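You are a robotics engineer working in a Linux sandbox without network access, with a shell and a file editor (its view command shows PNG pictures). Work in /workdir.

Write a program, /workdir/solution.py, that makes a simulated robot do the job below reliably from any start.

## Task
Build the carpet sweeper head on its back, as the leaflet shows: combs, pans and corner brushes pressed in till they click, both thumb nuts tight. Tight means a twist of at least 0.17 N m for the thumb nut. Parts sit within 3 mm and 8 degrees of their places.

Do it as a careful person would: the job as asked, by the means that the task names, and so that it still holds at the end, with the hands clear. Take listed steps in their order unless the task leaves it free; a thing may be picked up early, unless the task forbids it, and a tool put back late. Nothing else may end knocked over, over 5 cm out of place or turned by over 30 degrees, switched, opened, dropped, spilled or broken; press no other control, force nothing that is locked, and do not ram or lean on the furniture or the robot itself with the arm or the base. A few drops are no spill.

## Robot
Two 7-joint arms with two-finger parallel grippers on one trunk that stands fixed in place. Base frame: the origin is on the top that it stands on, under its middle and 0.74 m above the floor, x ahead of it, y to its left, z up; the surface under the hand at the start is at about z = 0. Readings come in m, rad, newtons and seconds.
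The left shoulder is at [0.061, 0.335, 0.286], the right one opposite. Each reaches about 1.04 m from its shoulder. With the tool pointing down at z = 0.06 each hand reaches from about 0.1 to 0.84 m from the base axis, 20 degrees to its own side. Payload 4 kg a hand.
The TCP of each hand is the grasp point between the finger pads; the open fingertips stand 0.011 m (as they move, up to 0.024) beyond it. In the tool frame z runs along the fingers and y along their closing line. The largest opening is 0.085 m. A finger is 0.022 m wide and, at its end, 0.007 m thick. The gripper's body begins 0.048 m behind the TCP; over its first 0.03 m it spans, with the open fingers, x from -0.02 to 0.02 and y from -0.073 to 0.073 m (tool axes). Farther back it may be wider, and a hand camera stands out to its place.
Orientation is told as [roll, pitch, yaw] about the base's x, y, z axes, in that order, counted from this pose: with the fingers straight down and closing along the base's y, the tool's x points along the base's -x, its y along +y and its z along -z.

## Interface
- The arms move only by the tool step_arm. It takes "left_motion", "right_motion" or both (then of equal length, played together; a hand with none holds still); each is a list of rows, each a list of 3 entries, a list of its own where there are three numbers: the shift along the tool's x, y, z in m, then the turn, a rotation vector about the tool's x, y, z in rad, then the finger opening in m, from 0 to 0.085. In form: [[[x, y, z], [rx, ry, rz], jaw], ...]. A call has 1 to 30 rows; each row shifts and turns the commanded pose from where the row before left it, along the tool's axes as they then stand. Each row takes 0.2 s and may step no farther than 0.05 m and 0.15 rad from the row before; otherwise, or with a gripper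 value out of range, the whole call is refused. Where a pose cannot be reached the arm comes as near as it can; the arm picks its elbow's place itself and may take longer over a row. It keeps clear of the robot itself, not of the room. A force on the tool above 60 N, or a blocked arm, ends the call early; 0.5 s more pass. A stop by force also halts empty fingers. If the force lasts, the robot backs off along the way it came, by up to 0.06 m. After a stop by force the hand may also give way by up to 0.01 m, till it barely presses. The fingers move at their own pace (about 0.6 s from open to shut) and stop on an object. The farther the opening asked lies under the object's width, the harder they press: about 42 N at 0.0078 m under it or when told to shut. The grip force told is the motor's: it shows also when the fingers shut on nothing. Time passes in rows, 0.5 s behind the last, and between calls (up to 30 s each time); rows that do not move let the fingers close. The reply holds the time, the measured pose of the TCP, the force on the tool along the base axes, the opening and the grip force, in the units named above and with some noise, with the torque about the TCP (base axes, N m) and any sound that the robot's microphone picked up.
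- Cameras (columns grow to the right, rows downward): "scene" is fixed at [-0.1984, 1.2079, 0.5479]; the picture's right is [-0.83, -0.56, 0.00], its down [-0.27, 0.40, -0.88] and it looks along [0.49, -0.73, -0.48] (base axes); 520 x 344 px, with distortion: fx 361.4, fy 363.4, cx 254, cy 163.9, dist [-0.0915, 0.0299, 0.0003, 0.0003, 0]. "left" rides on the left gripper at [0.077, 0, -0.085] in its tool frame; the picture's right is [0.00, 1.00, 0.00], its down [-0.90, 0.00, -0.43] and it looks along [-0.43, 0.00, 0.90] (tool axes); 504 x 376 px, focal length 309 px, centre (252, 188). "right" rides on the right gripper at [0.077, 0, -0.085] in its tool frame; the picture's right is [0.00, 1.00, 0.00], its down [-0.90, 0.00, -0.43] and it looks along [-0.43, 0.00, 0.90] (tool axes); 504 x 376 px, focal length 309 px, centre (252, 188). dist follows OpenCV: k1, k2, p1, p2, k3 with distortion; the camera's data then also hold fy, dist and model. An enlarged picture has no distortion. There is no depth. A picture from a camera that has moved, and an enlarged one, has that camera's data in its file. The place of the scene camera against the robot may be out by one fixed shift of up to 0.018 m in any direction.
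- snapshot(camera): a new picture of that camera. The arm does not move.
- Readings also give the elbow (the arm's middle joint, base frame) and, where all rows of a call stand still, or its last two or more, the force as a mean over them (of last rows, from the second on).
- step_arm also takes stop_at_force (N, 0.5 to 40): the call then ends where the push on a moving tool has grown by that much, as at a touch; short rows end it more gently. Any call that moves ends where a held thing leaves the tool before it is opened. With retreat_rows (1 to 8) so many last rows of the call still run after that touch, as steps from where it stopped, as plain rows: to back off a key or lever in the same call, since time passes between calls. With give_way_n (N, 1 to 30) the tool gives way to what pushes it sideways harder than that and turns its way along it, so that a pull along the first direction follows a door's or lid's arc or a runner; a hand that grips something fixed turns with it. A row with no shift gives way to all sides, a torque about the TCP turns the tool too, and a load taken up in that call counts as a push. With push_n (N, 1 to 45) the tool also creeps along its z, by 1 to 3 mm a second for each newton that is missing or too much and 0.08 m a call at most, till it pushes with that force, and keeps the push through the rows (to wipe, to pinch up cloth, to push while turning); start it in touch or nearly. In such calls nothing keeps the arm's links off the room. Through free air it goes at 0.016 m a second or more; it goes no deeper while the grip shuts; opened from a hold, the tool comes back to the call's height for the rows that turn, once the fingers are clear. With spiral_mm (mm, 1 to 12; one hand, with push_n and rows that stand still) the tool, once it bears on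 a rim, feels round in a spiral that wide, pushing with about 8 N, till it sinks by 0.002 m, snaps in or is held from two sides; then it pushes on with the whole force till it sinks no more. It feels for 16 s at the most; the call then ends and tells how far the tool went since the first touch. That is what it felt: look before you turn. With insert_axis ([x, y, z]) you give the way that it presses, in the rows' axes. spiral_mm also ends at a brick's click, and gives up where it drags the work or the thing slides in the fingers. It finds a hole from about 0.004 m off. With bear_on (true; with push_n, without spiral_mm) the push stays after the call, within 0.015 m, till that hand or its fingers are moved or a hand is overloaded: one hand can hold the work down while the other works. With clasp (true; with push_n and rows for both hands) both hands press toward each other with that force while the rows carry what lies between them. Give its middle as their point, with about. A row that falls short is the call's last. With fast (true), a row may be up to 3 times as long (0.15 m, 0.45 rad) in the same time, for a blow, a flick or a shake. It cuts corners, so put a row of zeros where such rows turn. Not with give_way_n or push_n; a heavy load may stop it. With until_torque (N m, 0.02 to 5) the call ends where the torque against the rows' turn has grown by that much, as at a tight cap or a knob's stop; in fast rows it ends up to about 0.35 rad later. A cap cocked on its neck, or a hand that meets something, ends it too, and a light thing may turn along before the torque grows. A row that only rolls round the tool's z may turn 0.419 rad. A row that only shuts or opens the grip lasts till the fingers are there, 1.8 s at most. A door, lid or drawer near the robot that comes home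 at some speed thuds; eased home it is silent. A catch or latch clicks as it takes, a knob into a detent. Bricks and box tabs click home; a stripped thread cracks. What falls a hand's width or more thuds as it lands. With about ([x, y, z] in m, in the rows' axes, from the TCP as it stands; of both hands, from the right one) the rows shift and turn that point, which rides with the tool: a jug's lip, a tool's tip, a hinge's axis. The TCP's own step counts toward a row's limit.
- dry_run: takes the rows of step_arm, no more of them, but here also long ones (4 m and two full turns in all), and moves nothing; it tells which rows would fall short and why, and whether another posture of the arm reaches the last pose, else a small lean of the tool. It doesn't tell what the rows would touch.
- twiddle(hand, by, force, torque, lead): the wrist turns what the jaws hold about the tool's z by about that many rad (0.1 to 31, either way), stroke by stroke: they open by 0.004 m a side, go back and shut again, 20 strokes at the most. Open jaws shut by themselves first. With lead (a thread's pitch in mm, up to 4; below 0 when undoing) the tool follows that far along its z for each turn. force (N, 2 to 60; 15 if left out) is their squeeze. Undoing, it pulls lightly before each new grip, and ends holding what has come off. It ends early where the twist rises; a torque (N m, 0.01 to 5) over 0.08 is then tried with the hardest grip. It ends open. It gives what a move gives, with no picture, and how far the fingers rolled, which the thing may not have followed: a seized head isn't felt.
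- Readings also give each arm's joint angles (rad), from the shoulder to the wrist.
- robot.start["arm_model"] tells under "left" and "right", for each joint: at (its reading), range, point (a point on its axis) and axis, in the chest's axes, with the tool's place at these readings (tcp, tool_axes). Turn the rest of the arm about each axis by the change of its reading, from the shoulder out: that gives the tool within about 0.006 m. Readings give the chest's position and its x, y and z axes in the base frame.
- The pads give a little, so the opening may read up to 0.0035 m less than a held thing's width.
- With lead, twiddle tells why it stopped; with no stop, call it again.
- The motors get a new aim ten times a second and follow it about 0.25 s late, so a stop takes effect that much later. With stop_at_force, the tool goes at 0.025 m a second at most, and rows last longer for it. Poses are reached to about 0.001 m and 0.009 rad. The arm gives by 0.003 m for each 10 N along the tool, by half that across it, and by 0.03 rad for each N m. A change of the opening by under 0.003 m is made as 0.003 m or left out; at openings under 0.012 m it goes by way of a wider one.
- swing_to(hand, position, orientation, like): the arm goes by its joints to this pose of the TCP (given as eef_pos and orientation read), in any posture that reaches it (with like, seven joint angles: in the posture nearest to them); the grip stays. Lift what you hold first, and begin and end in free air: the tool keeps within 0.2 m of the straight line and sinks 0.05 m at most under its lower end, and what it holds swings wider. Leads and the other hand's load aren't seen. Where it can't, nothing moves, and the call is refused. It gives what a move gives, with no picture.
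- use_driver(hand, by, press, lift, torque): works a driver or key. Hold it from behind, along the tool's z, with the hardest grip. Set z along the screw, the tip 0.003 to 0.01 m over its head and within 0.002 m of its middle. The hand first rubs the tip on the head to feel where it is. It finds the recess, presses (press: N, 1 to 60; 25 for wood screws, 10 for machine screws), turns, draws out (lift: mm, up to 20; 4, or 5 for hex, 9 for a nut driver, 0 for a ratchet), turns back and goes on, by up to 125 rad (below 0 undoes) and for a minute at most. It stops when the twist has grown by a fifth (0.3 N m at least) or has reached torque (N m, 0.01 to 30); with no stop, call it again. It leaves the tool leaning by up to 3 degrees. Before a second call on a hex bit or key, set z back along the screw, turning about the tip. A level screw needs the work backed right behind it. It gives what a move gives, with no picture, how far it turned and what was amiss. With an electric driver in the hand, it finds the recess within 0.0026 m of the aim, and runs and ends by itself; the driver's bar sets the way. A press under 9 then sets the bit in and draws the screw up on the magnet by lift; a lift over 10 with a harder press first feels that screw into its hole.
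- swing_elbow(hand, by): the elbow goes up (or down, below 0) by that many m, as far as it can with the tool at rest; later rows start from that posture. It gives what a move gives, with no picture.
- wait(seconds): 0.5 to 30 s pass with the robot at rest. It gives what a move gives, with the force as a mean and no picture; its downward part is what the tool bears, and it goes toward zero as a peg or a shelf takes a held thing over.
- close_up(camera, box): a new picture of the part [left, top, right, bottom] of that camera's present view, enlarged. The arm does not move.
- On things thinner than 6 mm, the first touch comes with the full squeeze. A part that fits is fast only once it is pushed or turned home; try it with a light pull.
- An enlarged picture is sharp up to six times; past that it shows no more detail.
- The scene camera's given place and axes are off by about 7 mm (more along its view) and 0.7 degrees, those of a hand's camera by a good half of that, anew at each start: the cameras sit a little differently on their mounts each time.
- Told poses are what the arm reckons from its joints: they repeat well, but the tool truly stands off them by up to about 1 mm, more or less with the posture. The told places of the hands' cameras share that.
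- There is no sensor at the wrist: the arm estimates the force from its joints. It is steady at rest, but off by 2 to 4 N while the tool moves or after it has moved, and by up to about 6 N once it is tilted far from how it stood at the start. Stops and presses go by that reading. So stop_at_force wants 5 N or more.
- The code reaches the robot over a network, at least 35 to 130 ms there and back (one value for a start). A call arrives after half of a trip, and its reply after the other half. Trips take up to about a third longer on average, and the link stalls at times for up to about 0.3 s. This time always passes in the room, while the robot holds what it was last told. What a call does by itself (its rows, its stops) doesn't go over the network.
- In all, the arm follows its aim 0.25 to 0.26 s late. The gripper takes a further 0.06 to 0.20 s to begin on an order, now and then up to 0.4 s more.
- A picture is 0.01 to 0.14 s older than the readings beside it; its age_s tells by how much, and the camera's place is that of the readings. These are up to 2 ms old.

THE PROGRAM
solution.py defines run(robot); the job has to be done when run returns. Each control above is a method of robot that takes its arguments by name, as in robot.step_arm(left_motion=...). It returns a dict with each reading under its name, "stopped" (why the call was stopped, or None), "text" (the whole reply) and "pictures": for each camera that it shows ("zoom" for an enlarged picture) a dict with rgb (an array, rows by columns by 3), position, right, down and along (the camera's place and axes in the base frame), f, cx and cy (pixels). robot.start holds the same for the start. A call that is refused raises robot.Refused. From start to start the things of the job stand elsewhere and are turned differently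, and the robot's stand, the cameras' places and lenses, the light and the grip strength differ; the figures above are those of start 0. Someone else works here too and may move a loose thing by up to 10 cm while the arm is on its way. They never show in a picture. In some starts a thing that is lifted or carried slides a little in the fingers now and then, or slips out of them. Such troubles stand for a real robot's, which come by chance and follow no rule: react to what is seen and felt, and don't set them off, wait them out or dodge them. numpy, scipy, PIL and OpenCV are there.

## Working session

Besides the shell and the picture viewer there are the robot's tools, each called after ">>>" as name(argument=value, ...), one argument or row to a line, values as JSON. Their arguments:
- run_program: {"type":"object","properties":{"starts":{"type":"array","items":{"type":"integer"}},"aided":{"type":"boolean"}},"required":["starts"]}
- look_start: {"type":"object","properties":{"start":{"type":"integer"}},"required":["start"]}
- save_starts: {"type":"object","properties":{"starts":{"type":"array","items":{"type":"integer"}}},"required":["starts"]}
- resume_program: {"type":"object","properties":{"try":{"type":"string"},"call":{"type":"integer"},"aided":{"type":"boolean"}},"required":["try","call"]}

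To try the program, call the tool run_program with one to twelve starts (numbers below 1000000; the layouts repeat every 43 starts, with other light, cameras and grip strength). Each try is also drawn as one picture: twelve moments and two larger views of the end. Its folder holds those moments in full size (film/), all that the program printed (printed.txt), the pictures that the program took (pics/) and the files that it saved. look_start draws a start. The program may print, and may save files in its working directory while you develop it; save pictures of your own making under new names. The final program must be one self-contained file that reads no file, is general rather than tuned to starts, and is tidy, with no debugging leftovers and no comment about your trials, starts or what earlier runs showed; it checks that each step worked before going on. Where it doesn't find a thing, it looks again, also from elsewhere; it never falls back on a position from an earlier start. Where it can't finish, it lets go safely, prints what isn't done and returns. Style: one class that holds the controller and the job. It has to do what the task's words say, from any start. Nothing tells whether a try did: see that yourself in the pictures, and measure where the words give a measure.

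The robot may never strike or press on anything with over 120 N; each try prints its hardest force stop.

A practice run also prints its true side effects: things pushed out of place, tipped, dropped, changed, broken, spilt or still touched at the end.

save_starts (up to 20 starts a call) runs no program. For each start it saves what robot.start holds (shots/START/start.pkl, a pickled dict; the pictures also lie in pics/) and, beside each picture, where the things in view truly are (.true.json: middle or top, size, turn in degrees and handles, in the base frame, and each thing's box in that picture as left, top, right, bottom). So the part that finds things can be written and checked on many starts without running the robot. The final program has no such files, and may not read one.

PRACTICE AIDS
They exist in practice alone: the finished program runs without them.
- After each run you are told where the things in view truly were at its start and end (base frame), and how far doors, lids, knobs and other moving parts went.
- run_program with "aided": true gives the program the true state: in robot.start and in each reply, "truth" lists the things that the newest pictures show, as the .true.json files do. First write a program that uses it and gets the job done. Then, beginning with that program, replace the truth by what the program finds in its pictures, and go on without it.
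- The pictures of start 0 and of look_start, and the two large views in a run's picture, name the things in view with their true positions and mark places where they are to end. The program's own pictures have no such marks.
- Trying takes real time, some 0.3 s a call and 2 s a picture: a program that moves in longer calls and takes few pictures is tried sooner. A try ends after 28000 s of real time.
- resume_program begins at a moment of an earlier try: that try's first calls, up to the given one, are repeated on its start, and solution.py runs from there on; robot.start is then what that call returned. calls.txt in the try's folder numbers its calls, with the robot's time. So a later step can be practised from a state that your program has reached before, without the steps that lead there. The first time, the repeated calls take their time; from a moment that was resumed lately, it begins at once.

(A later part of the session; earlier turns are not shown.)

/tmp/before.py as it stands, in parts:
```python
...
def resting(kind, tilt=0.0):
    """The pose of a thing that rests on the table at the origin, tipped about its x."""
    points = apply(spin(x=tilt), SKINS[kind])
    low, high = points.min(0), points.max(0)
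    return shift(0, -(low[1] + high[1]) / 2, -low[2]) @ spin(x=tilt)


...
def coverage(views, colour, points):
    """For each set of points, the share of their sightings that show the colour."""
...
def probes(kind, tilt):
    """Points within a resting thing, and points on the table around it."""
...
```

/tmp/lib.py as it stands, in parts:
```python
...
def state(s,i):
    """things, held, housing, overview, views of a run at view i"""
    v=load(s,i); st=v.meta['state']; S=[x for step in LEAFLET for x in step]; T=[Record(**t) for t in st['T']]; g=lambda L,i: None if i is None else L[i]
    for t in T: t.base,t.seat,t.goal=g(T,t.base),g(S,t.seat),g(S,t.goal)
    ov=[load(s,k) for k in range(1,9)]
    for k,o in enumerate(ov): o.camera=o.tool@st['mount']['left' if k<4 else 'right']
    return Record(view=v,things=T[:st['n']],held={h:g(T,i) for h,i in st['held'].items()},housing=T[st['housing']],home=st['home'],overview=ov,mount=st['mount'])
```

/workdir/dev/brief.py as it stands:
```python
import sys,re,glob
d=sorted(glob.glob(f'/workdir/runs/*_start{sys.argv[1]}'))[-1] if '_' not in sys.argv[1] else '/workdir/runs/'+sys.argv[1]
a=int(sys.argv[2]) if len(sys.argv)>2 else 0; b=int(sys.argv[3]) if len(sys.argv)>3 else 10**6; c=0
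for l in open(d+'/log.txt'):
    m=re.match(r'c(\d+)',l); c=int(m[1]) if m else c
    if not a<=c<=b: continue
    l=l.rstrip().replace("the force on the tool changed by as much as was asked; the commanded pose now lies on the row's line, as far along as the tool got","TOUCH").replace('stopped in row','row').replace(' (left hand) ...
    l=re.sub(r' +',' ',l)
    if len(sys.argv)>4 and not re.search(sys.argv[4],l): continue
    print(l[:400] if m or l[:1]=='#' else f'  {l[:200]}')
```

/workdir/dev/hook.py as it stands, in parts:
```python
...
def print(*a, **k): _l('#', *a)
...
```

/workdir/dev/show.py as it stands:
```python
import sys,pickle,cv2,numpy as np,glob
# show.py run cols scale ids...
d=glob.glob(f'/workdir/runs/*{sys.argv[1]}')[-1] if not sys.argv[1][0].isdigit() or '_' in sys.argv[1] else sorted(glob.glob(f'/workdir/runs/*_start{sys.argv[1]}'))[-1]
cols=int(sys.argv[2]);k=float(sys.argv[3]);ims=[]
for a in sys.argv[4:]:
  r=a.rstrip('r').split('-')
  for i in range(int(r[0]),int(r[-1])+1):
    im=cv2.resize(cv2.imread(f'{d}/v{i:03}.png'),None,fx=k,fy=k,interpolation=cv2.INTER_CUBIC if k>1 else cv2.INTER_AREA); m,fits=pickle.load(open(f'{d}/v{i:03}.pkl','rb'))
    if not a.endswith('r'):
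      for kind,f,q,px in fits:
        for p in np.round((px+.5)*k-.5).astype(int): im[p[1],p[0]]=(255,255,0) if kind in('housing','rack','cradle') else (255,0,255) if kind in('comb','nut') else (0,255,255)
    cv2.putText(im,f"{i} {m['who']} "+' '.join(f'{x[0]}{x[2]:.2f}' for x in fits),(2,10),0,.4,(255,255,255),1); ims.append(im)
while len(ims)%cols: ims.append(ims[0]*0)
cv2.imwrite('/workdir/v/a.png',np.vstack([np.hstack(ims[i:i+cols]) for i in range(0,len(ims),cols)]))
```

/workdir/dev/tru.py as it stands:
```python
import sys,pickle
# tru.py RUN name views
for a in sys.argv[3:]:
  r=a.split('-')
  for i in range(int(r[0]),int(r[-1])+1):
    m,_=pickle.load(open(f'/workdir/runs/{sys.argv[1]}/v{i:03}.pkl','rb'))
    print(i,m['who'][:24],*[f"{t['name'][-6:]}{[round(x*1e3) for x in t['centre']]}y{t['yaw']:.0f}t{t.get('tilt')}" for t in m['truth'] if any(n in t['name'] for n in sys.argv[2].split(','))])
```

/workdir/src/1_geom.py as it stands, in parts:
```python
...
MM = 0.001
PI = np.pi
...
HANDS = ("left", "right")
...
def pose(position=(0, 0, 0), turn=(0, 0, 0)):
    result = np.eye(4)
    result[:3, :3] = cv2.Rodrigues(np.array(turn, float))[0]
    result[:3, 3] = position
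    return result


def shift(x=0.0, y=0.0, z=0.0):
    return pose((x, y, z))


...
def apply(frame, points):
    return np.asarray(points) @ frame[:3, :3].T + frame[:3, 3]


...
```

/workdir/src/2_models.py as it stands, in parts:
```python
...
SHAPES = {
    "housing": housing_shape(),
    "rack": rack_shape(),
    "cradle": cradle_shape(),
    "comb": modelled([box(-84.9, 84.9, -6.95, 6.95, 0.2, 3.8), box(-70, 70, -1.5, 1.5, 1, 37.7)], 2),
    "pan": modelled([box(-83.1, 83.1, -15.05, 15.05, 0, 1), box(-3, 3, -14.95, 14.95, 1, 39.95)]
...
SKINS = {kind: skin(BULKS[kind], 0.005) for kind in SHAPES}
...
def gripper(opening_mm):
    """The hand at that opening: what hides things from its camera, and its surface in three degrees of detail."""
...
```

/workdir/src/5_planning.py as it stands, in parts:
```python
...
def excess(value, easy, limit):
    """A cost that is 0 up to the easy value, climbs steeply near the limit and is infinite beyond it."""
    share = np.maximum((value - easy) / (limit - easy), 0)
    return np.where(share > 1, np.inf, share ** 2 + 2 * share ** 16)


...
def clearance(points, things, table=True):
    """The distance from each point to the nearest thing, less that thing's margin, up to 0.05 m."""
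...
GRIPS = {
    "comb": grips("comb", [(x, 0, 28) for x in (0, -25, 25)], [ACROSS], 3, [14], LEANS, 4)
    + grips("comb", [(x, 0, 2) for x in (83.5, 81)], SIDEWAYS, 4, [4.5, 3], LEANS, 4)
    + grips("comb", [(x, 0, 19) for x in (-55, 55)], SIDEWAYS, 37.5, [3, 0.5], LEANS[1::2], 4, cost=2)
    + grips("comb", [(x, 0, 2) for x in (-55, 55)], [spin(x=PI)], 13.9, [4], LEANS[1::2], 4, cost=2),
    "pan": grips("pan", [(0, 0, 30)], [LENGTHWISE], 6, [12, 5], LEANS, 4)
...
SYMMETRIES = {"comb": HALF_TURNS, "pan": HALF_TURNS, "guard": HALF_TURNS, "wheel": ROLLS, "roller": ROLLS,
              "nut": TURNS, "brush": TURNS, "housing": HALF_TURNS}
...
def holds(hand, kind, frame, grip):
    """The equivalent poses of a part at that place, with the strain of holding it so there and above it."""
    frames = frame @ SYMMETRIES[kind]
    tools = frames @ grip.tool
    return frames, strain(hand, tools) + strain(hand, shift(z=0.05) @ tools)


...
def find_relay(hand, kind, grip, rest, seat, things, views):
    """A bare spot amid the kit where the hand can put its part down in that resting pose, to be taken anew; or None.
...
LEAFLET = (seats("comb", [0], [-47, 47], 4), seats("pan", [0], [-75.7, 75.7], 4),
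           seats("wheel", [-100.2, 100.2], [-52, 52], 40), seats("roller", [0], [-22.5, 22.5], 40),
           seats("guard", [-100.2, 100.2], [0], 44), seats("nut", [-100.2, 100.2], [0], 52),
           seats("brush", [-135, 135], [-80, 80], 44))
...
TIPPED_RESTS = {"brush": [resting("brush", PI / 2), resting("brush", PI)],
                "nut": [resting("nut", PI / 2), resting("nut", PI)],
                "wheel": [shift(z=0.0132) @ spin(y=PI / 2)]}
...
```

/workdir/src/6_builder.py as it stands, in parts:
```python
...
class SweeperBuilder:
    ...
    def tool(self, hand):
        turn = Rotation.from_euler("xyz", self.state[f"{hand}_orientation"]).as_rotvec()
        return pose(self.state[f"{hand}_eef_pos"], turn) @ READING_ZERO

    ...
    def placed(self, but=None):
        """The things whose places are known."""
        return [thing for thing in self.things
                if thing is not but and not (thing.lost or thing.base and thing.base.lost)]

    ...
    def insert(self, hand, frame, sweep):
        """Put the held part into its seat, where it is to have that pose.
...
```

```bash
cd /workdir; cat > /tmp/t37.py <<'E'
import sys; sys.path.insert(0,'/workdir/dev')
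from lib import *
S=state('034_start37',118); v=S.view
nut=[t for t in S.things if t.kind=='nut' and not t.seat][0]
frame=v.fits[-1][1]; print(frame)
things=[t for t in S.things if t is not nut and not t.lost]
grip=Record(tool=inv(inv(v.tool)@frame),width=.024,slack=.003)
print(grip.tool)
place=S.housing.frame@[s for s in LEAFLET[5] if not any(t.seat is s for t in S.things)][0].place
for rest in [resting('nut')]+TIPPED_RESTS['nut']:
    t=time.time(); print(rest[2,2],find_relay('left','nut',grip,rest,place,things,S.overview),time.time()-t)
print([(round(g.cost,2),round(g.tool[2,2],2)) for g in GRIPS['nut']])
print([(round(g.cost,2),round(g.tool[2,2],2)) for g in GRIPS['brush']])
E
OMP_NUM_THREADS=1 python3 /tmp/t37.py
```

```text
[[ 0.04  1.   -0.01  0.26]
 [ 1.   -0.04  0.   -0.  ]
 [ 0.   -0.01 -1.    0.06]
 [ 0.    0.    0.    1.  ]]
[[-0.71 -0.71 -0.    0.  ]
 [ 0.71 -0.71  0.    0.  ]
 [-0.    0.    1.   -0.02]
 [ 0.    0.    0.    1.  ]]
1.0 None 1.6441459655761719
6.123233995736766e-17 None 0.567847728729248
-1.0 None 1.2073214054107666
[(np.float64(0.0), np.float64(-1.0)), (np.float64(0.0), np.float64(-0.99)), (np.float64(0.0), np.float64(-0.99)), (np.float64(0.0), np.float64(-0.96)), (np.float64(0.0), np.float64(-0.96)), (np.float64(0.0), np.float64(-0.9)), (np.float64(0.0), np.float64(-0.9)), (np.float64(0.0), np.float64(-0.83)), (np.float64(0.0), np.float64(-0.83)), (np.float64(5.0), np.float64(-0.7)), (np.float64(0.0), np.float64(-0.7)), (np.float64(5.0), np.float64(-0.5)), (np.float64(0.0), np.float64(-0.5)), (np.float64(5.0), np.float64(0.5)), (np.float64(5.0), np.float64(0.5)), (np.float64(5.0), np.float64(0.71)), (np.float64(5.0), np.float64(0.71)), (np.float64(8.0), np.float64(-0.0)), (np.float64(8.0), np.float64(-0.0)), (np.float64(8.0), np.float64(1.0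)), (np.float64(8.0), np.float64(1.0))]
[(np.float64(0.0), np.float64(-1.0)), (np.float64(0.0), np.float64(-0.99)), (np.float64(0.0), np.float64(-0.99)), (np.float64(0.0), np.float64(-0.96)), (np.float64(0.0), np.float64(-0.96)), (np.float64(0.0), np.float64(-0.9)), (np.float64(0.0), np.float64(-0.9)), (np.float64(0.0), np.float64(-0.83)), (np.float64(0.0), np.float64(-0.83)), (np.float64(5.0), np.float64(-0.7)), (np.float64(0.0), np.float64(-0.7)), (np.float64(5.0), np.float64(-0.5)), (np.float64(0.0), np.float64(-0.5)), (np.float64(5.0), np.float64(0.5)), (np.float64(5.0), np.float64(0.5)), (np.float64(5.0), np.float64(0.71)), (np.float64(5.0), np.float64(0.71)), (np.float64(8.0), np.float64(-0.0)), (np.float64(8.0), np.float64(-0.0)), (np.float64(8.0), np.float64(1.0)), (np.float64(8.0), np.float64(1.0))]
```

```bash
cd /workdir; cat >> /tmp/t37.py <<'E'
kind='nut'; hand='left'; rest=TIPPED_RESTS['nut'][1]; seat=place; views=S.overview
random = np.random.default_rng(len(things))
tips = apply(rest @ grip.tool, gripper(round(grip.width / MM)).fingers)[:, 2].min(); print('tips',tips)
drop = shift(z=np.clip(0.001 - tips, 0, 0.006))
kit = np.array([thing.frame[:2, 3] for thing in things if thing.kind in SHAPES])
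trials = np.c_[random.choice(kit, 2500) + random.uniform(-0.2, 0.2, (2500, 2)), random.uniform(-PI, PI, 2500)]
trials = trials[(trials[:, 0] > 0.08) & (trials[:, 0] < 0.62) & (np.abs(trials[:, 1] - seat[1, 3]) < 0.5)]
body = apply(rest, SKINS[kind][::1 + len(SKINS[kind]) // 30])
room = clearance(placed(trials, body).reshape(-1, 3), things, table=False).reshape(len(trials), -1).min(1)
trials, room = trials[room > 0.012], room[room > 0.012]
ground = placed(trials, np.r_[body * (1, 1, 0), probes(kind, 0)[1]])
bare = np.max([coverage([view], "bare", ground) for view in views], axis=0)
frames = np.array([pose((x, y, 0), (0, 0, yaw)) @ rest for x, y, yaw in trials])[:, None]
takers, ways, onward = HANDS, [way for way in GRIPS[kind] if way.cost < (4 if rest[2, 2] > -0.9 else 8)], []
handiest = min(ways, key=lambda way: way.cost + (rest @ SYMMETRIES[kind] @ way.tool)[:, 2, 2].min()); print(handiest)
a=excess(room, 0.06, 0.012); b=excess(bare, 1, 0.9); c=holds(hand, kind, frames, grip)[1].min(1); d=np.min([holds(taker, kind, frames, handiest)[1].min(1) for taker in takers] + [room + np.inf], 0)
print(len(trials),[np.isfinite(x).sum() for x in (a,b,c,d)])
E
OMP_NUM_THREADS=1 python3 /tmp/t37.py | tail -8
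```

```text
[(np.float64(0.0), np.float64(-1.0)), (np.float64(0.0), np.float64(-0.99)), (np.float64(0.0), np.float64(-0.99)), (np.float64(0.0), np.float64(-0.96)), (np.float64(0.0), np.float64(-0.96)), (np.float64(0.0), np.float64(-0.9)), (np.float64(0.0), np.float64(-0.9)), (np.float64(0.0), np.float64(-0.83)), (np.float64(0.0), np.float64(-0.83)), (np.float64(5.0), np.float64(-0.7)), (np.float64(0.0), np.float64(-0.7)), (np.float64(5.0), np.float64(-0.5)), (np.float64(0.0), np.float64(-0.5)), (np.float64(5.0), np.float64(0.5)), (np.float64(5.0), np.float64(0.5)), (np.float64(5.0), np.float64(0.71)), (np.float64(5.0), np.float64(0.71)), (np.float64(8.0), np.float64(-0.0)), (np.float64(8.0), np.float64(-0.0)), (np.float64(8.0), np.float64(1.0)), (np.float64(8.0), np.float64(1.0))]
[(np.float64(0.0), np.float64(-1.0)), (np.float64(0.0), np.float64(-0.99)), (np.float64(0.0), np.float64(-0.99)), (np.float64(0.0), np.float64(-0.96)), (np.float64(0.0), np.float64(-0.96)), (np.float64(0.0), np.float64(-0.9)), (np.float64(0.0), np.float64(-0.9)), (np.float64(0.0), np.float64(-0.83)), (np.float64(0.0), np.float64(-0.83)), (np.float64(5.0), np.float64(-0.7)), (np.float64(0.0), np.float64(-0.7)), (np.float64(5.0), np.float64(-0.5)), (np.float64(0.0), np.float64(-0.5)), (np.float64(5.0), np.float64(0.5)), (np.float64(5.0), np.float64(0.5)), (np.float64(5.0), np.float64(0.71)), (np.float64(5.0), np.float64(0.71)), (np.float64(8.0), np.float64(-0.0)), (np.float64(8.0), np.float64(-0.0)), (np.float64(8.0), np.float64(1.0)), (np.float64(8.0), np.float64(1.0))]
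tips 0.002327729869721771
namespace(tool=array([[ 0.5 ,  0.  ,  0.87, -0.02],
       [ 0.  , -1.  , -0.  ,  0.  ],
       [ 0.87,  0.  , -0.5 ,  0.02],
       [ 0.  ,  0.  ,  0.  ,  1.  ]]), width=0.024, slack=0.004, cost=np.float64(0.0))
1106 [np.int64(1106), np.int64(858), np.int64(575), np.int64(0)]
```

```bash
cd /workdir; python3 dev/trs.py 034 36 | cut -c1-2500; python3 dev/tru.py 034_start36 brush 100 101 102 103 104 105 106 107 108 109 110 | cut -c1-250; python3 dev/show.py 034_start36 3 0.9 102 103 104 105 106 107 108 109 110
```

```text
== 034_start36
 ok ok ok ok ok ok ok ok ok ok ok ok | v83 c476 nut slipped out of right hand F[v84-87 table 1.00 e0 z5] ok ok | v103 c865 brush is not seen as it was gripped | v106 c892 brush slipped out of left hand NOTF[v107-121 table 1.00 e147 z14] | v121 c949 there is no place to look from F[v122-152 table 0.00 e9 z14] ok ok | v163 c1148 brush is not in its place F[v164-167 table 0.00 ?] ok | v178 c1252 brush is out of reach F[v179-207 table -1.00 e6 z14]+ F[v208-241 table 0.00 e5 z14]+ | v261 c1584 there is no place to look from NOTF[v262-293 table 0.00 e5 z14] | v293 c1711 brush was not found F[v294-300 table 0.00 e1 z14] | v300 c1735 brush is out of reach NOTF[v301-332 table 0.00 e1 z14] | v332 c1865 brush was not found F[v333-344 table 0.00 e2 z14] | v344 c1916 brush is out of reach NOTF[v345-373 table 0.00 e2 z14] | v373 c2032 brush was not found NOTF[v374-405 table 0.00 e2 z14]+ | v405 c2160 
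100 take/_lk roller[217, 232, 40]y91t11 roller[262, 233, 40]y91t11 h comb[192, 233, 23]y91t0 h comb[286, 234, 23]y91t0  brush[376, -109, 10]y-150t0  brush[318, -178, 10]y-69t0
101 take/_lk roller[217, 232, 40]y91t11 roller[262, 233, 40]y91t11 h comb[192, 233, 23]y91t0 h comb[286, 234, 23]y91t0  brush[376, -109, 10]y-150t0  brush[318, -178, 10]y-69t0
102 take/grip/_lk roller[217, 232, 40]y91t11 roller[262, 233, 40]y91t11 h comb[192, 233, 23]y91t0 h comb[286, 234, 23]y91t0  brush[376, -109, 10]y-150t0  brush[318, -178, 10]y-69t0
103 insert/take_aim/_lk roller[217, 232, 40]y91t11 roller[262, 233, 40]y91t11 h comb[192, 233, 23]y91t0 h comb[286, 234, 23]y91t0  brush[376, -109, 10]y-150t0  brush[318, -178, 10]y-69t0
104 take/_lk roller[217, 232, 40]y91t11 roller[262, 233, 40]y91t11 h comb[192, 233, 23]y91t0 h comb[286, 234, 23]y91t0  brush[376, -109, 10]y-150t0  brush[318, -178, 10]y-69t0
105 take/_lk roller[217, 232, 40]y91t11 roller[262, 233, 40]y91t11 h comb[192, 233, 23]y91t0 h comb[286, 234, 23]y91t0  brush[376, -109, 10]y-150t0  brush[318, -178, 10]y-69t0
106 take/grip/_lk roller[217, 232, 40]y91t11 roller[262, 233, 40]y91t11 h comb[192, 233, 23]y91t0 h comb[286, 234, 23]y91t0  brush[376, -109, 10]y-150t0  brush[318, -178, 10]y-69t0
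107 sweep/look_at/_lk roller[217, 232, 40]y91t11 roller[262, 233, 40]y91t11 h comb[192, 233, 23]y91t0 h comb[286, 234, 23]y91t0  brush[292, 102, 14]y95t93
108 examine/look_at/_lk roller[217, 232, 40]y91t11 roller[262, 233, 40]y91t11 h comb[192, 233, 23]y91t0 h comb[286, 234, 23]y91t0  brush[292, 102, 14]y95t93  brush[318, -178, 10]y-69t0
109 examine/look_at/_lk roller[217, 232, 40]y91t11 roller[262, 233, 40]y91t11 h comb[192, 233, 23]y91t0 h comb[286, 234, 23]y91t0  brush[292, 102, 14]y95t93  brush[318, -178, 10]y-69t0
110 examine/look_at/_lk roller[217, 232, 40]y91t11 roller[262, 233, 40]y91t11 h comb[192, 233, 23]y91t0 h comb[286, 234, 23]y91t0  brush[292, 102, 14]y95t93  brush[318, -178, 10]y-69t0
```

View /workdir/v/a.png

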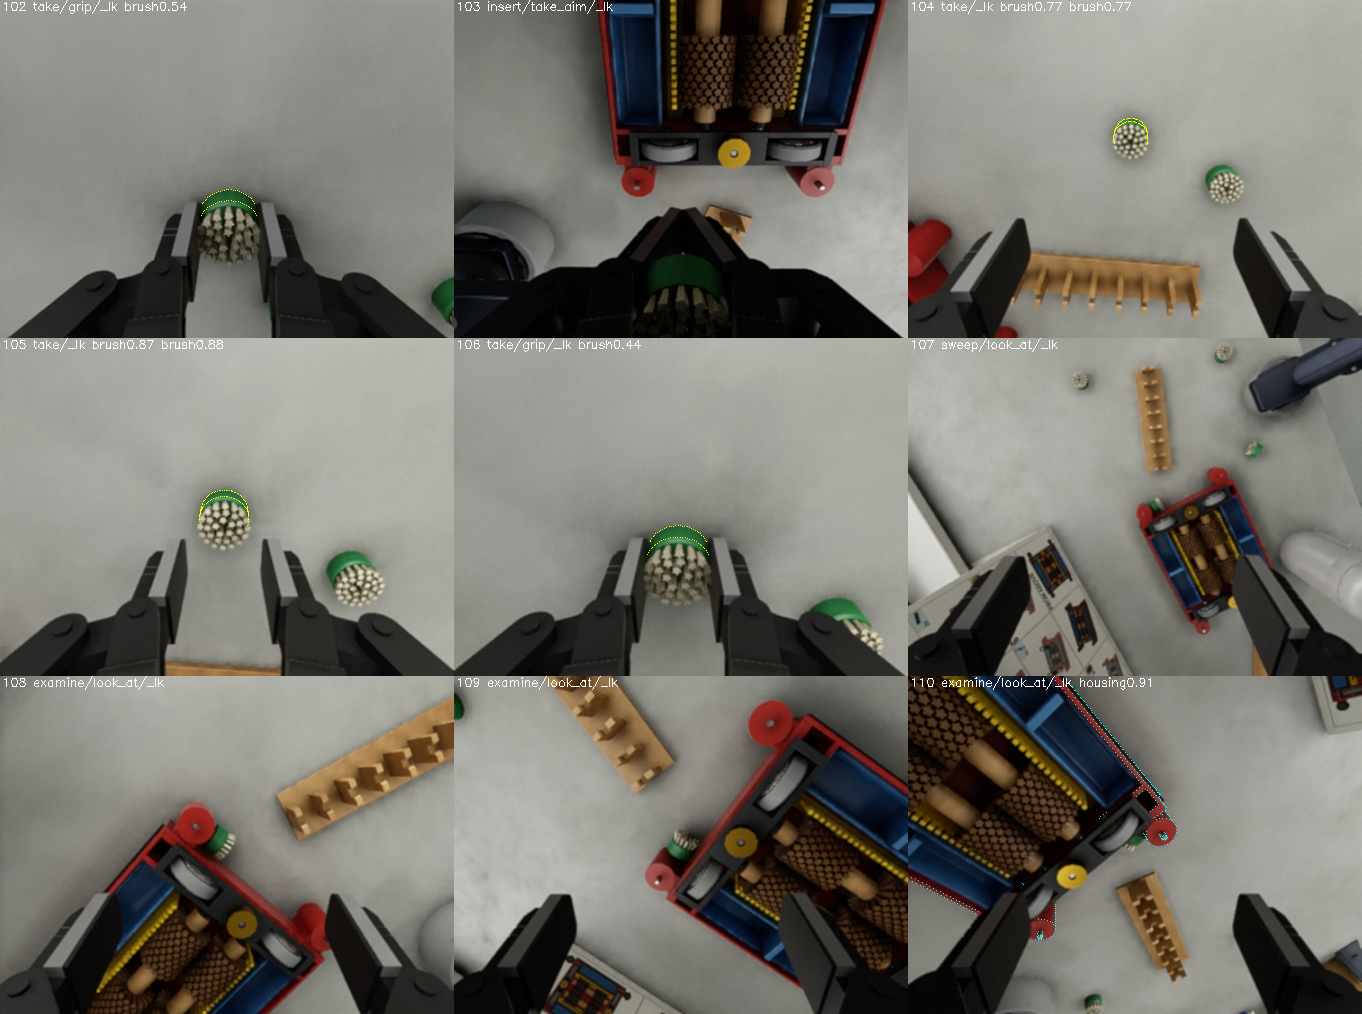

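```bash
cd /workdir; python3 dev/brief.py 034_start36 855 895 2>&1 | cut -c1-220 | head -80; grep -h "EXAM\|FOUND" runs/034_start36/log.txt | head -40 | cut -c1-160
```

```text
c855 t1594 r take/stand_off n5 [ 441.1 -122.3 66.1] F [0.45, 0.23, 1.13] o33.6 g0
c856 view 101 take/_lk
   fit ? mask q0.77 [ 0.3 -0.5 -0.7] [ 0.1 -0.1 -0. ]
   fit brush q0.91 [-0.1 0.3 0. ] [0. 0. 0.]
   fit ? mask q0.78 [ 0.3 -0.5 -0.8] [ 0.1 -0.1 -0. ]
   fit brush q0.91 [-0.1 0.3 0. ] [0. 0. 0.]
c857 t1597 r take/grip/feel n9 [ 441.3 -123.8 26.2] F [0.4, -0.1, 2.2] o33.6 g0
c858 t1598 r take/grip/settle n2 [ 441.8 -122.6 26.3] F [0.0, -0.7, 1.3] o33.6 g0
c859 t1599 r grip/shut/set_jaw n2 [ 441.9 -122.6 26.4] F [0.03, -0.72, 1.58] o26.9 g59
c860 view 102 take/grip/_lk
   fit brush q0.54 [0.5 0. 0. ] [-0. 0. 0.]
c861 t1600 r n4 [ 441.7 -122.4 57. ] F [-0.1, 0.4, -0.2] o26.9 g58
c863 t1607 r insert/take_aim/travel n30 [200. 137. 177.9] F [0.2, -1.1, 0.2] o27.3 g47
c864 t1608 r insert/take_aim/travel n1 [200.3 136.9 178.1] F [0.3, -1.04, 0.22] o27.3 g48
c865 view 103 insert/take_aim/_lk
   fit ? q0.13 [-0. 0.1 -1.7] [-0. -0.4 0. ]
   fit ? q0.17 [8. 0. 5.] [ 0. 18. -0.]
# Trouble: the brush is not seen as it was gripped.
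c866 t1609 r withdraw n1 [200.3 136.9 178.1] F [0.28, -1.03, 0.23] o27.5 g48
c868 t1615 r set_down/travel n15 [ 80.4 88.2 108.5] F [-0.8, 0.6, 1.0] o27.5 g47
c869 t1619 r set_down/feel n15 [80.4 87.9 36.1] F [1.2, 0.4, 0.9] o27.5 g48
c870 t1620 r set_down/touch_down n3 [80.4 88. 36.6] F [1.23, 0.55, 0.87] o27.5 g47
c871 t1622 r set_down/touch_down/feel n8 [80.3 88.3 22.9] F [0.3, 0.3, 1.2] o27.5 g47
c872 t1623 r let_go/release/set_jaw n2 [80.2 88.4 23.4] F [0.16, 0.32, 1.93] o33.6 g0
c873 t1625 r let_go/release/back_off n5 [80.1 88.2 68.1] F [1.2, -0.2, -0.6] o33.6 g0
c875 t1642 r take/park/travel n30 [ 376.7 -576. 411.2] F [1.1, -0.4, -1.1] o85.3 g0
c876 t1645 r take/park/travel n7 [ 181.5 -706.7 422.2] F [0.9, -0.1, 0.0] o85.3 g0
c878 t1652 l take/travel n30 [ 375.5 -110.2 392.4] F [0.0, 0.0, 4.2] o85.3 g0
c879 t1655 l take/travel n7 [ 375.6 -110.4 141. ] F [-0.9, 0.0, 1.0] o85.3 g0
c880 view 104 take/_lk
   fit ? mask q0.87 [ 2.2 1.7 -1.4] [0. 0.1 0. ]
   fit brush q0.77 [-0.4 0.1 0. ] [ 0. 0. -0.]
   fit ? mask q0.87 [ 2.2 1.7 -1.4] [ 0. 0.1 -0. ]
   fit brush q0.77 [-0.5 0.1 0. ] [ 0. 0. -0.]
c882 t1657 l take/stand_off n5 [ 375.2 -108.8 65.8] F [0.08, 0.52, 2.45] o33.6 g0
c883 view 105 take/_lk
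   fit ? mask q0.92 [ 0.2 -0.3 -1.2] [0. 0. 0.]
   fit brush q0.87 [-0.4 0. 0. ] [ 0. 0. -0.]
   fit ? mask q0.95 [ 0.2 -0.2 -1.3] [0. 0. 0.]
   fit brush q0.88 [-0.3 0. 0.1] [ 0. 0. -0.]
c884 t1660 l take/grip/feel n9 [ 377. -109.5 26.6] F [0.3, 0.5, 3.7] o33.6 g0
c885 t1660 l take/grip/settle n2 [ 375.3 -108.6 26.6] F [1.2, 0.1, 1.8] o33.6 g0
c886 t1661 l take/grip/settle n2 [ 376.4 -108.2 26.3] F [1.0, 0.2, 2.1] o33.6 g0
c887 t1662 l take/grip/settle n2 [ 375.6 -108.9 25.7] F [-0.4, 1.4, 2.2] o33.6 g0
c888 t1664 l grip/shut/set_jaw n2 [ 375.7 -108.9 25.7] F [-0.4, 1.3, 2.41] o27.9 g59
c889 view 106 take/grip/_lk
   fit brush q0.44 [0.2 0. 0. ] [-0. 0. 0.]
c890 t1666 l n4 [ 376.2 -109.2 55.5] F [-1.0, 0.4, 1.3] o27.9 g59
c892 t1668 l insert/take_aim/travel n14 [322.9 64.1 177.2] F [1.9, -0.8, 3.2] o0.0 g47 heard: thud | row 11: the held thing left the tool
# Trouble: the brush slipped out of the left hand.
c893 t1670 l withdraw/set_jaw n2 [323. 64. 177.5] F [2.65, -0.34, 3.42] o12.8 g0
c894 t1672 l withdraw n4 [322.9 64.5 222.3] F [0.3, 0.0, 0.9] o12.8 g0
#    EXAM nut views 85 [402.  12.  25.] -> [403.  12.   5.] q0.93
# FOUND nut v84-87 table zrow [0. 0. 1.] ([0.0, -0.0, 0.0], 0.005, 0)
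#    EXAM brush views 108 [290.  97.  25.] -> [303. 102.  16.] q0.24
#    EXAM brush views 111 [169. 139.  25.] -> [200. 139.  10.] q-0.29
#    EXAM brush views 115 [281. 348.  25.] -> [290. 335.  10.] q-0.53
#    EXAM brush views 118 [75. 69. 25.] -> [70. 96. 22.] q0.14
# NOTFOUND brush v107-121 table zrow [ 0.01 -0.    1.  ] ([31.0, -38.0, 147.0], 0.014, 93)
#    EXAM brush views 123 [290.  97.  25.] -> [301. 101.  14.] q0.31
#    EXAM brush views 126 [169. 138.  25.] -> [195. 131.  19.] q-0.59
#    EXAM brush views 130 [74. 70. 25.] -> [74. 90. 10.] q-0.05
#    EXAM brush views 136 [313. 330.  25.] -> [318. 369.  57.] q-0.01
#    EXAM brush views 139 [279. 339.  25.] -> [301. 324.  14.] q-0.41
# FOUND brush v122-152 table zrow [ 0. -1.  0.] ([9.0, -1.0, -0.0], 0.014, 93)
#    EXAM brush views 165 [75. 89. 25.] -> [75. 85. 14.] q0.85
# FOUND brush v164-167 table zrow [ 0. -1.  0.] None
#    EXAM brush views 180 [297. 100.  25.] -> [298. 102.  10.] q0.33
#    EXAM brush views 183 [314. 128.  25.] -> [301. 100.  10.] q-0.01
#    EXAM brush views 187 [175. 103.  25.] -> [160.  92.  62.] q-0.44
#    EXAM brush views 193 [201. 331.  25.] -> [223. 335.  10.] q-0.61
#    EXAM brush views 196 [162. 334.  25.] -> [158. 367.  58.] q-0.01
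# FOUND brush v179-207 table zrow [ 0. -0. -1.] ([6.0, 0.0, -5.0], 0.014, 93)
#    EXAM brush views 209 [293.  99.  25.] -> [296.  97.  14.] q0.37
#    EXAM brush views 212 [276. 130.  25.] -> [297. 102.   9.] q0.08
#    EXAM brush views 216 [176. 104.  25.] -> [159.  97.  10.] q-0.80
#    EXAM brush views 219 [190. 135.  25.] -> [193. 138.  10.] q-0.13
#    EXAM brush views 223 [264. 345.  25.] -> [231. 338.  10.] q-0.33
#    EXAM brush views 228 [143.  98.  25.] -> [161.  98.  56.] q-0.38
# FOUND brush v208-241 table zrow [0. 1. 0.] ([4.0, -5.0, -0.0], 0.014, 93)
#    EXAM brush views 243 [291.  99.  25.] -> [303. 102.  16.] q0.20
#    EXAM brush views 246 [279. 138.  25.] -> [282. 133.  10.] q-0.49
#    EXAM brush views 252 [276. 337.  25.] -> [293. 332.  14.] q-0.65
#    EXAM brush views 255 [310. 330.  25.] -> [319. 372.  10.] q-0.84
# NOTFOUND brush v242-261 table zrow [0. 1. 0.] ([4.0, -5.0, -0.0], 0.014, 93)
#    EXAM brush views 263 [293.  98.  25.] -> [299. 102.  14.] q0.33
#    EXAM brush views 266 [278. 133.  25.] -> [297. 101.  10.] q0.06
#    EXAM brush views 270 [177. 103.  25.] -> [161. 100.  58.] q-0.54
#    EXAM brush views 273 [189. 133.  25.] -> [196. 135.  14.] q-0.45
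#    EXAM brush views 279 [141. 104.  25.] -> [159.  98.  57.] q-0.43
# NOTFOUND brush v262-293 table zrow [0. 1. 0.] ([4.0, -5.0, -0.0], 0.014, 93)
#    EXAM brush views 295 [293.  99.  25.] -> [293. 101.  14.] q0.66
```

```bash
cd /workdir; cat dev/t_exam.py; cat src/3_vision.py
```

```text
# t_exam.py kind RUNNO|run:view ... [-v] : identify() on the stored examine views against the truth
exec(open('/workdir/dev/lib.py').read())
import re
NAME={'comb':'brush comb','pan':'dust pan','guard':'wheel guard','nut':'thumb nut','brush':'corner brush','wheel':'sweeper wheel','roller':'brush roller'}
kind=sys.argv[1]; cases=[]; ims=[]
for a in sys.argv[2:]:
    if a=='-v': continue
    for d in sorted(glob.glob(f'/workdir/runs/{a.split(":")[0]}'+('' if ':' in a else '_*'))):
        seen=[]
        for l in open(d+'/log.txt'):
            if f'EXAM {kind} ' in l:
                i=int(l.split()[4]); p=np.array(re.findall(r'\[(.*?)\]',l)[0].split(),float)*MM
                if (':' in a and i==int(a.split(':')[1])) or (':' not in a and all(norm(p-q)>.015 for q in seen)): cases.append((os.path.basename(d),i,p)); seen.append(p)
for run,i,p in cases[:40]:
    S=state(run,i+2); T=[t for t in S.things if not (t.lost or t.base and t.base.lost)]; V=[load(run,i+k) for k in range(3)]
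    N=[new_thing(kind,f,b) for b in T if b.kind in BASES for k,f in contents(b.kind,b.frame) if k==kind]+[new_thing(kind,S.housing.frame@s.place,S.housing,s) if kind in LAID_IN else new_thing(kind,S.housing.frame@s.place@shift(z=.003),propped=True) for st in LEAFLET for s in st if s.kind==kind and not any(t.seat is s for t in T)]
    t0=time.time(); o=identify(kind,V,p,T,N); mid=apply(o.frame,(BULKS[kind].low+BULKS[kind].high)/2)
    tr=min([t for v in V for t in v.meta['truth'] or [] if t['name']==NAME[kind]],key=lambda t:norm(t['centre']-mid),default=None)
    print(run[4:],i,f'q{o.quality:.2f}','prop' if o.propped else o.base.kind if o.base else 'table','ax',f"{o.frame[2,0 if kind in('wheel','roller') else 2]:.2f}",tr and (np.round((mid-tr['centre'])*1e3).astype(int).tolist(),tr['centre'][2],tr.get('tilt')),f'{time.time()-t0:.0f}s',flush=True)
    for v in V:
        im=canvas(v,3); m=cv2.resize(np.uint8(evidence(kind,v,T).mask==1),None,fx=3,fy=3); im[cv2.morphologyEx(m,cv2.MORPH_GRADIENT,np.ones((2,2)))>0]=(255,0,255)
        draw(im,v,SHAPES[kind],o.frame,k=3,blockers=[v.hand]+bulks(T)); c=project(v,p)*3; h=3*(SHAPES[kind].radius*1.1+.015)*v.f/norm(v.camera[:3,3]-p); s=124/h
        ims.append(cv2.warpAffine(cv2.dilate(im,np.ones((2,2))) if s<.7 else im,np.array([[s,0,124-s*c[0]],[0,s,124-s*c[1]]]),(248,248)))
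if '-v' in sys.argv: mont(ims,6)
# ---------------------------------------------------------------- pictures

def make_view(picture, tool, mount, opening):
    image = cv2.GaussianBlur(picture["rgb"].astype(np.float32), (0, 0), 0.7)
    return Record(image=image, tool=tool, camera=tool @ mount, f=picture["f"], masks={},
                  centre=np.array([picture["cx"], picture["cy"]]) - 0.5,
                  hand=(gripper(round(opening / MM)).shape, tool))


def project(view, points):
    local = (points - view.camera[:3, 3]) @ view.camera[:3, :3]
    return local[..., :2] / np.maximum(local[..., 2:], 0.01) * view.f + view.centre


def rays(view, pixels):
    flat = (pixels - view.centre) / view.f
    return np.c_[flat, np.ones(len(flat))] @ view.camera[:3, :3].T


def on_level(view, pixels, z):
    """Where the pixels' rays meet the level z."""
    way, eye = rays(view, pixels), view.camera[:3, 3]
    return eye + way * ((z - eye[2]) / np.minimum(way[:, 2:], -0.05))


def in_frame(view, pixels, border=3):
    return ((pixels > border) & (pixels < np.array(view.image.shape[1::-1]) - 1 - border)).all(-1)


def sample(image, pixels, outside=None):
    border = cv2.BORDER_REPLICATE if outside is None else cv2.BORDER_CONSTANT
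    return cv2.remap(image, np.clip(pixels, -9, 9999).astype(np.float32), None, cv2.INTER_LINEAR,
                     borderMode=border, borderValue=outside or 0)


def covered(view, points, blockers, grow=1.2 * MM):
    """Whether each point is hidden by one of the (shape, pose) pairs."""
    hidden = np.zeros(len(points), bool)
    for shape, frame in blockers:
        back = inv(frame)
        hidden |= crosses(shape, apply(back, points), apply(back, view.camera[:3, 3]), grow)
    return hidden


def depth_map(view, solids, grow=0.0):
    """For each pixel, the depth of the nearest of the (shape, pose) pairs; infinite where there is none."""
    rows, columns = view.image.shape[:2]
    grid = np.mgrid[1:rows:3, 1:columns:3][::-1].transpose(1, 2, 0)
    eye, ways = view.camera[:3, 3], rays(view, grid.reshape(-1, 2))
    depth = np.full(len(ways), np.inf)
    for shape, frame in solids:
        near = norm(np.cross(ways, frame[:3, 3] - eye), axis=1) < (shape.radius + grow) * norm(ways, axis=1)
        enter = passages(shape, apply(inv(frame), [eye]), apply(inv(frame), eye + ways[near]), grow)[0]
        depth[near] = np.minimum(depth[near], np.where(enter > 0, enter, np.inf).min(1))
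    return cv2.resize(depth.reshape(grid.shape[:2]).astype(np.float32), (columns, rows),
                      interpolation=cv2.INTER_NEAREST)


def colour_mask(view, colour):
    """1 where the picture has that colour, 0 where it has not, and NaN behind the fingers."""
    if not view.masks:
        image = view.image
        light = image.max(2)
        plain = (light - image.min(2) < 0.3 * light) & (light > 0.7 * np.percentile(light, 70))
        grey = np.median(image[plain], axis=0) if plain.sum() > 500 else np.full(3, 140.0)
        tint = (image / grey).astype(np.float32)
        hue, strength, value = cv2.split(cv2.cvtColor(tint, cv2.COLOR_RGB2HSV))
        vivid = strength * value > 0.05
        around = cv2.morphologyEx(cv2.blur(value, (3, 3)), cv2.MORPH_CLOSE, patch(view, 0.045))
        red = vivid & ((hue < 14) | (hue > 340)) & (strength > 0.38)
        green = (hue > 75) & (hue < 170) & (strength > 0.17) & (strength * value > 0.035)
        excess_green, nearby = np.maximum(tint[..., 1] - tint[..., [0, 2]].max(2), 0), np.ones((11, 11))
        fingers = np.isfinite(depth_map(view, [view.hand], 1.5 * MM))
        masks = {
            "red": red | (strength > 0.3) & cv2.morphologyEx(np.uint8(red), cv2.MORPH_CLOSE, patch(view, 0.12)),
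            "yellow": vivid & (hue > 36) & (hue < 68) & (strength > np.clip(1.5 - value, 0.16, 0.55)),
            "wood": vivid & (hue > 15) & (hue < 43) & (strength > 0.27),
            "green": green,
            "greenness": 1.5 * excess_green / (cv2.dilate(excess_green, nearby)
                                               + 0.06 * cv2.dilate(value, nearby) + 0.01),
            "tufted": cv2.morphologyEx(green | speckled(view, value, strength < 0.45),
                                       cv2.MORPH_CLOSE, disc(view, 0.008)),
            "blue": vivid & (hue > 195) & (hue < 235) & (strength > 0.38),
            "dark": (value < 0.62 * around) & (strength * value < 0.13),
            "inked": (strength > 0.3) | (value < 0.6 * around),
            "bare": (strength < 0.22) & (value > 0.7 * around),
            "bristly": solidified(mottled(value, disc(view, 0.007), 0.22, 0.02)
                                  & (hue > 8) & (hue < 42) & (strength > 0.25),
                                  disc(view, 0.005), disc(view, 0.014)),
            "grey": solidified(edged(view, value) & (strength < 0.22) & (value > 0.25 * around),
                               disc(view, 0), disc(view, 0.007))}
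        view.masks = {name: np.where(fingers, np.nan, mask).astype(np.float32) for name, mask in masks.items()}
    return view.masks[colour]


def patch(view, width, form=cv2.MORPH_RECT):
    """A square of pixels that is about that wide on the table."""
    return cv2.getStructuringElement(form, (max(3, int(width * view.f / view.camera[2, 3]) | 1),) * 2)


def disc(view, width):
    return patch(view, width, cv2.MORPH_ELLIPSE)


def speckled(view, value, pale):
    """Where the picture is speckled as by tufts of bristles; from afar they show as corners only."""
    if view.camera[2, 3] > 0.31:
        speckle = np.sqrt(np.abs(cv2.cornerMinEigenVal(value, 5))) > 0.028 * (cv2.blur(value, (5, 5)) + 0.05)
        return cv2.erode(cv2.morphologyEx(np.uint8(speckle & pale), cv2.MORPH_OPEN, disc(view, 0.016)), disc(view, 0))
    return solidified(mottled(value, disc(view, 0.005), 0.2, 0.07) & pale, disc(view, 0.003), disc(view, 0.01))


def mottled(value, grain, contrast, floor):
    """Where light and dark alternate within the size of that grain."""
    high, low = (cv2.morphologyEx(value, way, grain) for way in (cv2.MORPH_CLOSE, cv2.MORPH_OPEN))
    return high - low > contrast * (high + floor)


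def edged(view, value):
    """Where sharp edges lie close together, as they do on a wheel but not on the table of the same colour."""
    detail = np.abs(value - cv2.GaussianBlur(value, (0, 0), 1.6))
    sharp = detail > np.maximum(0.022 * (value + 0.15), 5 * np.percentile(detail, 35))
    return cv2.erode(solidified(sharp, disc(view, 0.014), disc(view, 0.008)), np.ones((3, 3)))


def solidified(mask, gaps, specks):
    """The mask with gaps of one size filled and specks of another taken away."""
    return cv2.morphologyEx(cv2.morphologyEx(np.uint8(mask), cv2.MORPH_CLOSE, gaps), cv2.MORPH_OPEN, specks)


def search(score, spread, count=1000, rounds=4):
    """Random search around zero that narrows down on the best trials; score(trials, fineness)."""
    random = np.random.default_rng(1)
    best = np.zeros((1, len(spread)))
    for k in range(rounds):
        noise = random.normal(size=(count, len(spread))) * spread * (0.6 * 0.45 ** k if k else 1.2)
        trials = np.r_[best, best[random.integers(len(best), size=count)] + noise]
        scores = score(trials, 0.5 ** k)
        best = trials[np.argsort(-scores)[:max(3, 24 >> k)]]
    return best[0], scores.max()


def visible_edges(shape, frame, view, blockers, outline):
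    """Points on the edges of a solid or a tracing that are in sight, and the direction across each edge."""
    eye = apply(inv(frame), view.camera[:3, 3])
    is_tracing = not hasattr(shape, "middle")
    points, tangents = (shape.points, shape.tangents) if is_tracing else edges_seen(shape, eye)
    keep = in_frame(view, project(view, apply(frame, points)))
    keep[keep] = ~covered(view, apply(frame, points[keep]), blockers)
    points, across = points[keep], np.cross(tangents[keep], points[keep] - eye)
    across /= norm(across, axis=1, keepdims=True) + 1e-12
    if outline and not is_tracing:
        ahead, back = (crosses(shape, points + s * 0.7 * MM * across, eye, behind=True) for s in (1, -1))
        points, across = points[ahead != back], (across * np.where(ahead, -1, 1)[:, None])[ahead != back]
    return apply(frame, points), across @ frame[:3, :3].T


def edge_model(shape, frame, view, about, blockers, outline):
    """The model's visible edge points in the picture: pixels, normals, their change with the pose, px per m."""
    world, across = visible_edges(shape, frame, view, blockers, outline)
    normals = (across @ view.camera[:3, :3])[:, :2]
    length = norm(normals, axis=1, keepdims=True) + 1e-9
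    scale = view.f / ((world - view.camera[:3, 3]) @ view.camera[:3, 2:3]) / length
    local = across @ about[:3, :3]
    slopes = np.c_[local, np.cross(apply(inv(about), world), local)] * scale
    return project(view, world), normals / length, slopes, scale[:, 0]


def edge_profiles(image, pixels, normals, offsets):
    """Contrast across each edge point at these offsets; in a mask, the fall from inside to outside."""
    image = image if image.ndim == 3 else cv2.GaussianBlur(image, (3, 3), 0.8)
    step = offsets[1] - offsets[0]
    line = np.r_[offsets[0] - step, offsets, offsets[-1] + step]
    spots = pixels[:, None] + line[:, None] * normals[:, None]
    along = (normals[:, ::-1] * [1, -1])[:, None]
    values = sum(sample(image, spots + k * along) for k in (-1.7, 0, 1.7)) / 3
    fall = values[:, :-2] - values[:, 2:]
    return norm(fall, axis=2) if image.ndim == 3 else 60 * np.maximum(np.nan_to_num(fall), 0)


def edge_peaks(image, pixels, normals):
    """Strength and offset of the edges that cross each normal near its point."""
    offsets = np.arange(-7, 7.1, 0.5)
    contrast = edge_profiles(image, pixels, normals, offsets)
    left, middle, right = contrast[:, :-2], contrast[:, 1:-1], contrast[:, 2:]
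    return (middle * ((middle >= left) & (middle >= right) & (middle > 3)),
            offsets[1:-1] + 0.25 * (right - left) / np.maximum(2 * middle - left - right, 1e-3))


def nearest_edges(peaks, places, expected, slack):
    """For each point, the strength of the best edge near the expected offset, and how far it lies from there."""
    misses = np.clip(places - expected[:, None], -20, 20)
    pick = np.arange(len(peaks)), (np.sqrt(peaks) * np.exp(-(misses / slack[:, None]) ** 2)).argmax(1)
    return peaks[pick], np.where(peaks[pick] > 0, misses[pick], 0)


def trace(shape, frame, view, blockers):
    """A tracing of a thing: all the edges that the picture shows on it, laid onto its solid."""
    slopes = np.stack([cv2.Sobel(view.image, -1, 1, 0), cv2.Sobel(view.image, -1, 0, 1)], -1)
    rows, columns = np.nonzero(cv2.Canny(*np.moveaxis(slopes, -1, 0).astype(np.int16).copy(), 25, 50, L2gradient=True))
    pixels, slopes = np.c_[columns, rows].astype(float), slopes[rows, columns]
    normals = slopes[np.arange(len(rows)), norm(slopes, axis=2).argmax(1)]
    normals /= norm(normals, axis=1, keepdims=True)
    misses = nearest_edges(*edge_peaks(view.image, pixels, normals), 0 * rows, 1 + 0 * rows)[1]
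    way, eye = rays(view, pixels + misses[:, None] * normals), view.camera[:3, 3]
    depth = np.fmin.reduce(passages(shape, apply(inv(frame), [eye]), apply(inv(frame), eye + way), 0.6 * MM)[0], 1)
    points, tangents = eye + way * depth[:, None], np.cross(way, normals @ view.camera[:3, :2].T)
    keep = np.isfinite(depth) & (np.abs(misses) < 1)
    keep[keep] = ~covered(view, points[keep], [view.hand, *blockers])
    return Record(points=apply(inv(frame), points[keep]), tangents=tangents[keep] @ frame[:3, :3])


def align(shape, frame, views, spread, about=None, blockers=(), colour=None):
    """Fit a model's edges to one picture or several, or its outline to where they show a colour.

    spread is the doubt about the pose: three shifts and three turns in the frame about.
    Gives the fitted pose and the share of the model's edge points that lie on an edge (NaN if too few show).
    Edges in the rarest direction count extra, so that the ends of a long part hold it lengthwise.
    """
    about = pose(frame[:3, 3]) if about is None else about
    images = [colour_mask(view, colour) if colour else view.image for view in views]
    spread, change, share = np.array(spread, float), np.zeros(6), 0.0

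    def moved():
        return about @ pose(change[:3], change[3:]) @ inv(about) @ frame

    for doubt in (1.0, 0.25, 0.0):
        models = [edge_model(shape, moved(), view, about, [view.hand, *blockers], bool(colour)) for view in views]
        scans = [(image, *model[:2]) for image, model in zip(images, models) if len(model[0])]
        _, normals, slopes, scale = map(np.concatenate, zip(*models))
        if len(normals) < 15:
            return frame, np.nan
        rare = (normals @ np.linalg.eigh(normals.T @ normals)[1][:, 0]) ** 4 + 1e-9
        weights = 1 + rare / rare.mean()
        if np.percentile(norm(slopes * spread * doubt, axis=1), 90) > 1:
            change += best_overlay(scans, slopes, weights, spread, doubt, change)
        if doubt < 1:
            change, hits = snap_to_edges(scans, slopes, scale, spread, change)
            share = np.average(hits, weights=weights)
    return moved(), share


def best_overlay(scans, slopes, weights, spread, doubt, change):
    """The change of pose that lays the most edge points on contrast."""
    some = slice(None, None, 1 + len(slopes) // 500)
    slopes, weights = slopes[some], np.float32(weights[some] / weights[some].sum())
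    wander = np.percentile(norm(slopes * spread * doubt, axis=1), 90)
    step = max(1.0, wander / 20)
    count = int(3 * wander / step) + 4
    contrast = np.vstack([edge_profiles(*scan, step * np.arange(-count, count + 1)) for scan in scans])[some]
    contrast = (contrast / (contrast + 25)).astype(np.float32)
    starts = np.arange(len(slopes)) * (2 * count + 1)

    def score(trials, fineness):
        width = int(0.3 * wander * fineness / step) | 1
        table = cv2.blur(cv2.dilate(contrast, np.ones((1, width), np.uint8)), (width, 1))
        table[:, [0, -1]] = 0
        index = np.clip(trials @ slopes.T / step + count + 0.5, 0, 2 * count).astype(int)
        return table.ravel()[index + starts] @ weights - 0.003 * (((change + trials) / spread) ** 2).sum(1)

    return search(score, spread * doubt)[0]


def snap_to_edges(scans, slopes, scale, spread, start):
    """Robust least squares on the nearest strong edges. Gives the change of pose, and which points lie on an edge."""
    peaks, places = map(np.vstack, zip(*(edge_peaks(*scan) for scan in scans)))
    tolerance = np.maximum(0.7, 0.3 * MM * scale)
    change = start.copy()
    for slack in (3, 2, 1.5, 1, 1, 1):
        strength, miss = nearest_edges(peaks, places, slopes @ (change - start), 2 * slack * tolerance)
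        weight = strength / (strength + 10) / (1 + (miss / (slack * tolerance)) ** 2) / tolerance ** 2
        weight *= min(1, 150 / len(slopes))
        change += np.linalg.solve((slopes.T * weight) @ slopes + np.diag(spread ** -2),
                                  slopes.T @ (weight * miss) - change / spread ** 2)
    return change, (strength > 5) & (np.abs(miss) < 1.5 * tolerance)
```

```bash
cd /workdir; OMP_NUM_THREADS=1 python3 dev/t_exam.py brush 034_start36:108 034_start36:123 034_start36:180 034_start36:209 034_start36:295 034_start36:118 034_start36:130 034_start36:165 -v
```

```text
start36 108 q0.21 prop ax 0.42 ([11, 0, 2], 0.014, 93) 4s
start36 123 q0.54 table ax 0.00 ([3, -1, 0], 0.014, 93) 6s
start36 180 q0.46 table ax -1.00 ([6, 0, -5], 0.014, 93) 6s
start36 209 q0.52 table ax -1.00 ([6, 0, -5], 0.014, 93) 6s
start36 295 q0.39 table ax 0.00 ([7, 0, 0], 0.014, 93) 5s
start36 118 q0.08 prop ax 0.47 ([-224, -9, 3], 0.014, 93) 5s
start36 130 q0.12 prop ax 0.52 ([-222, -7, 3], 0.014, 93) 4s
start36 165 q0.85 table ax 0.00 ([-217, -17, 0], 0.014, 93) 5s
```

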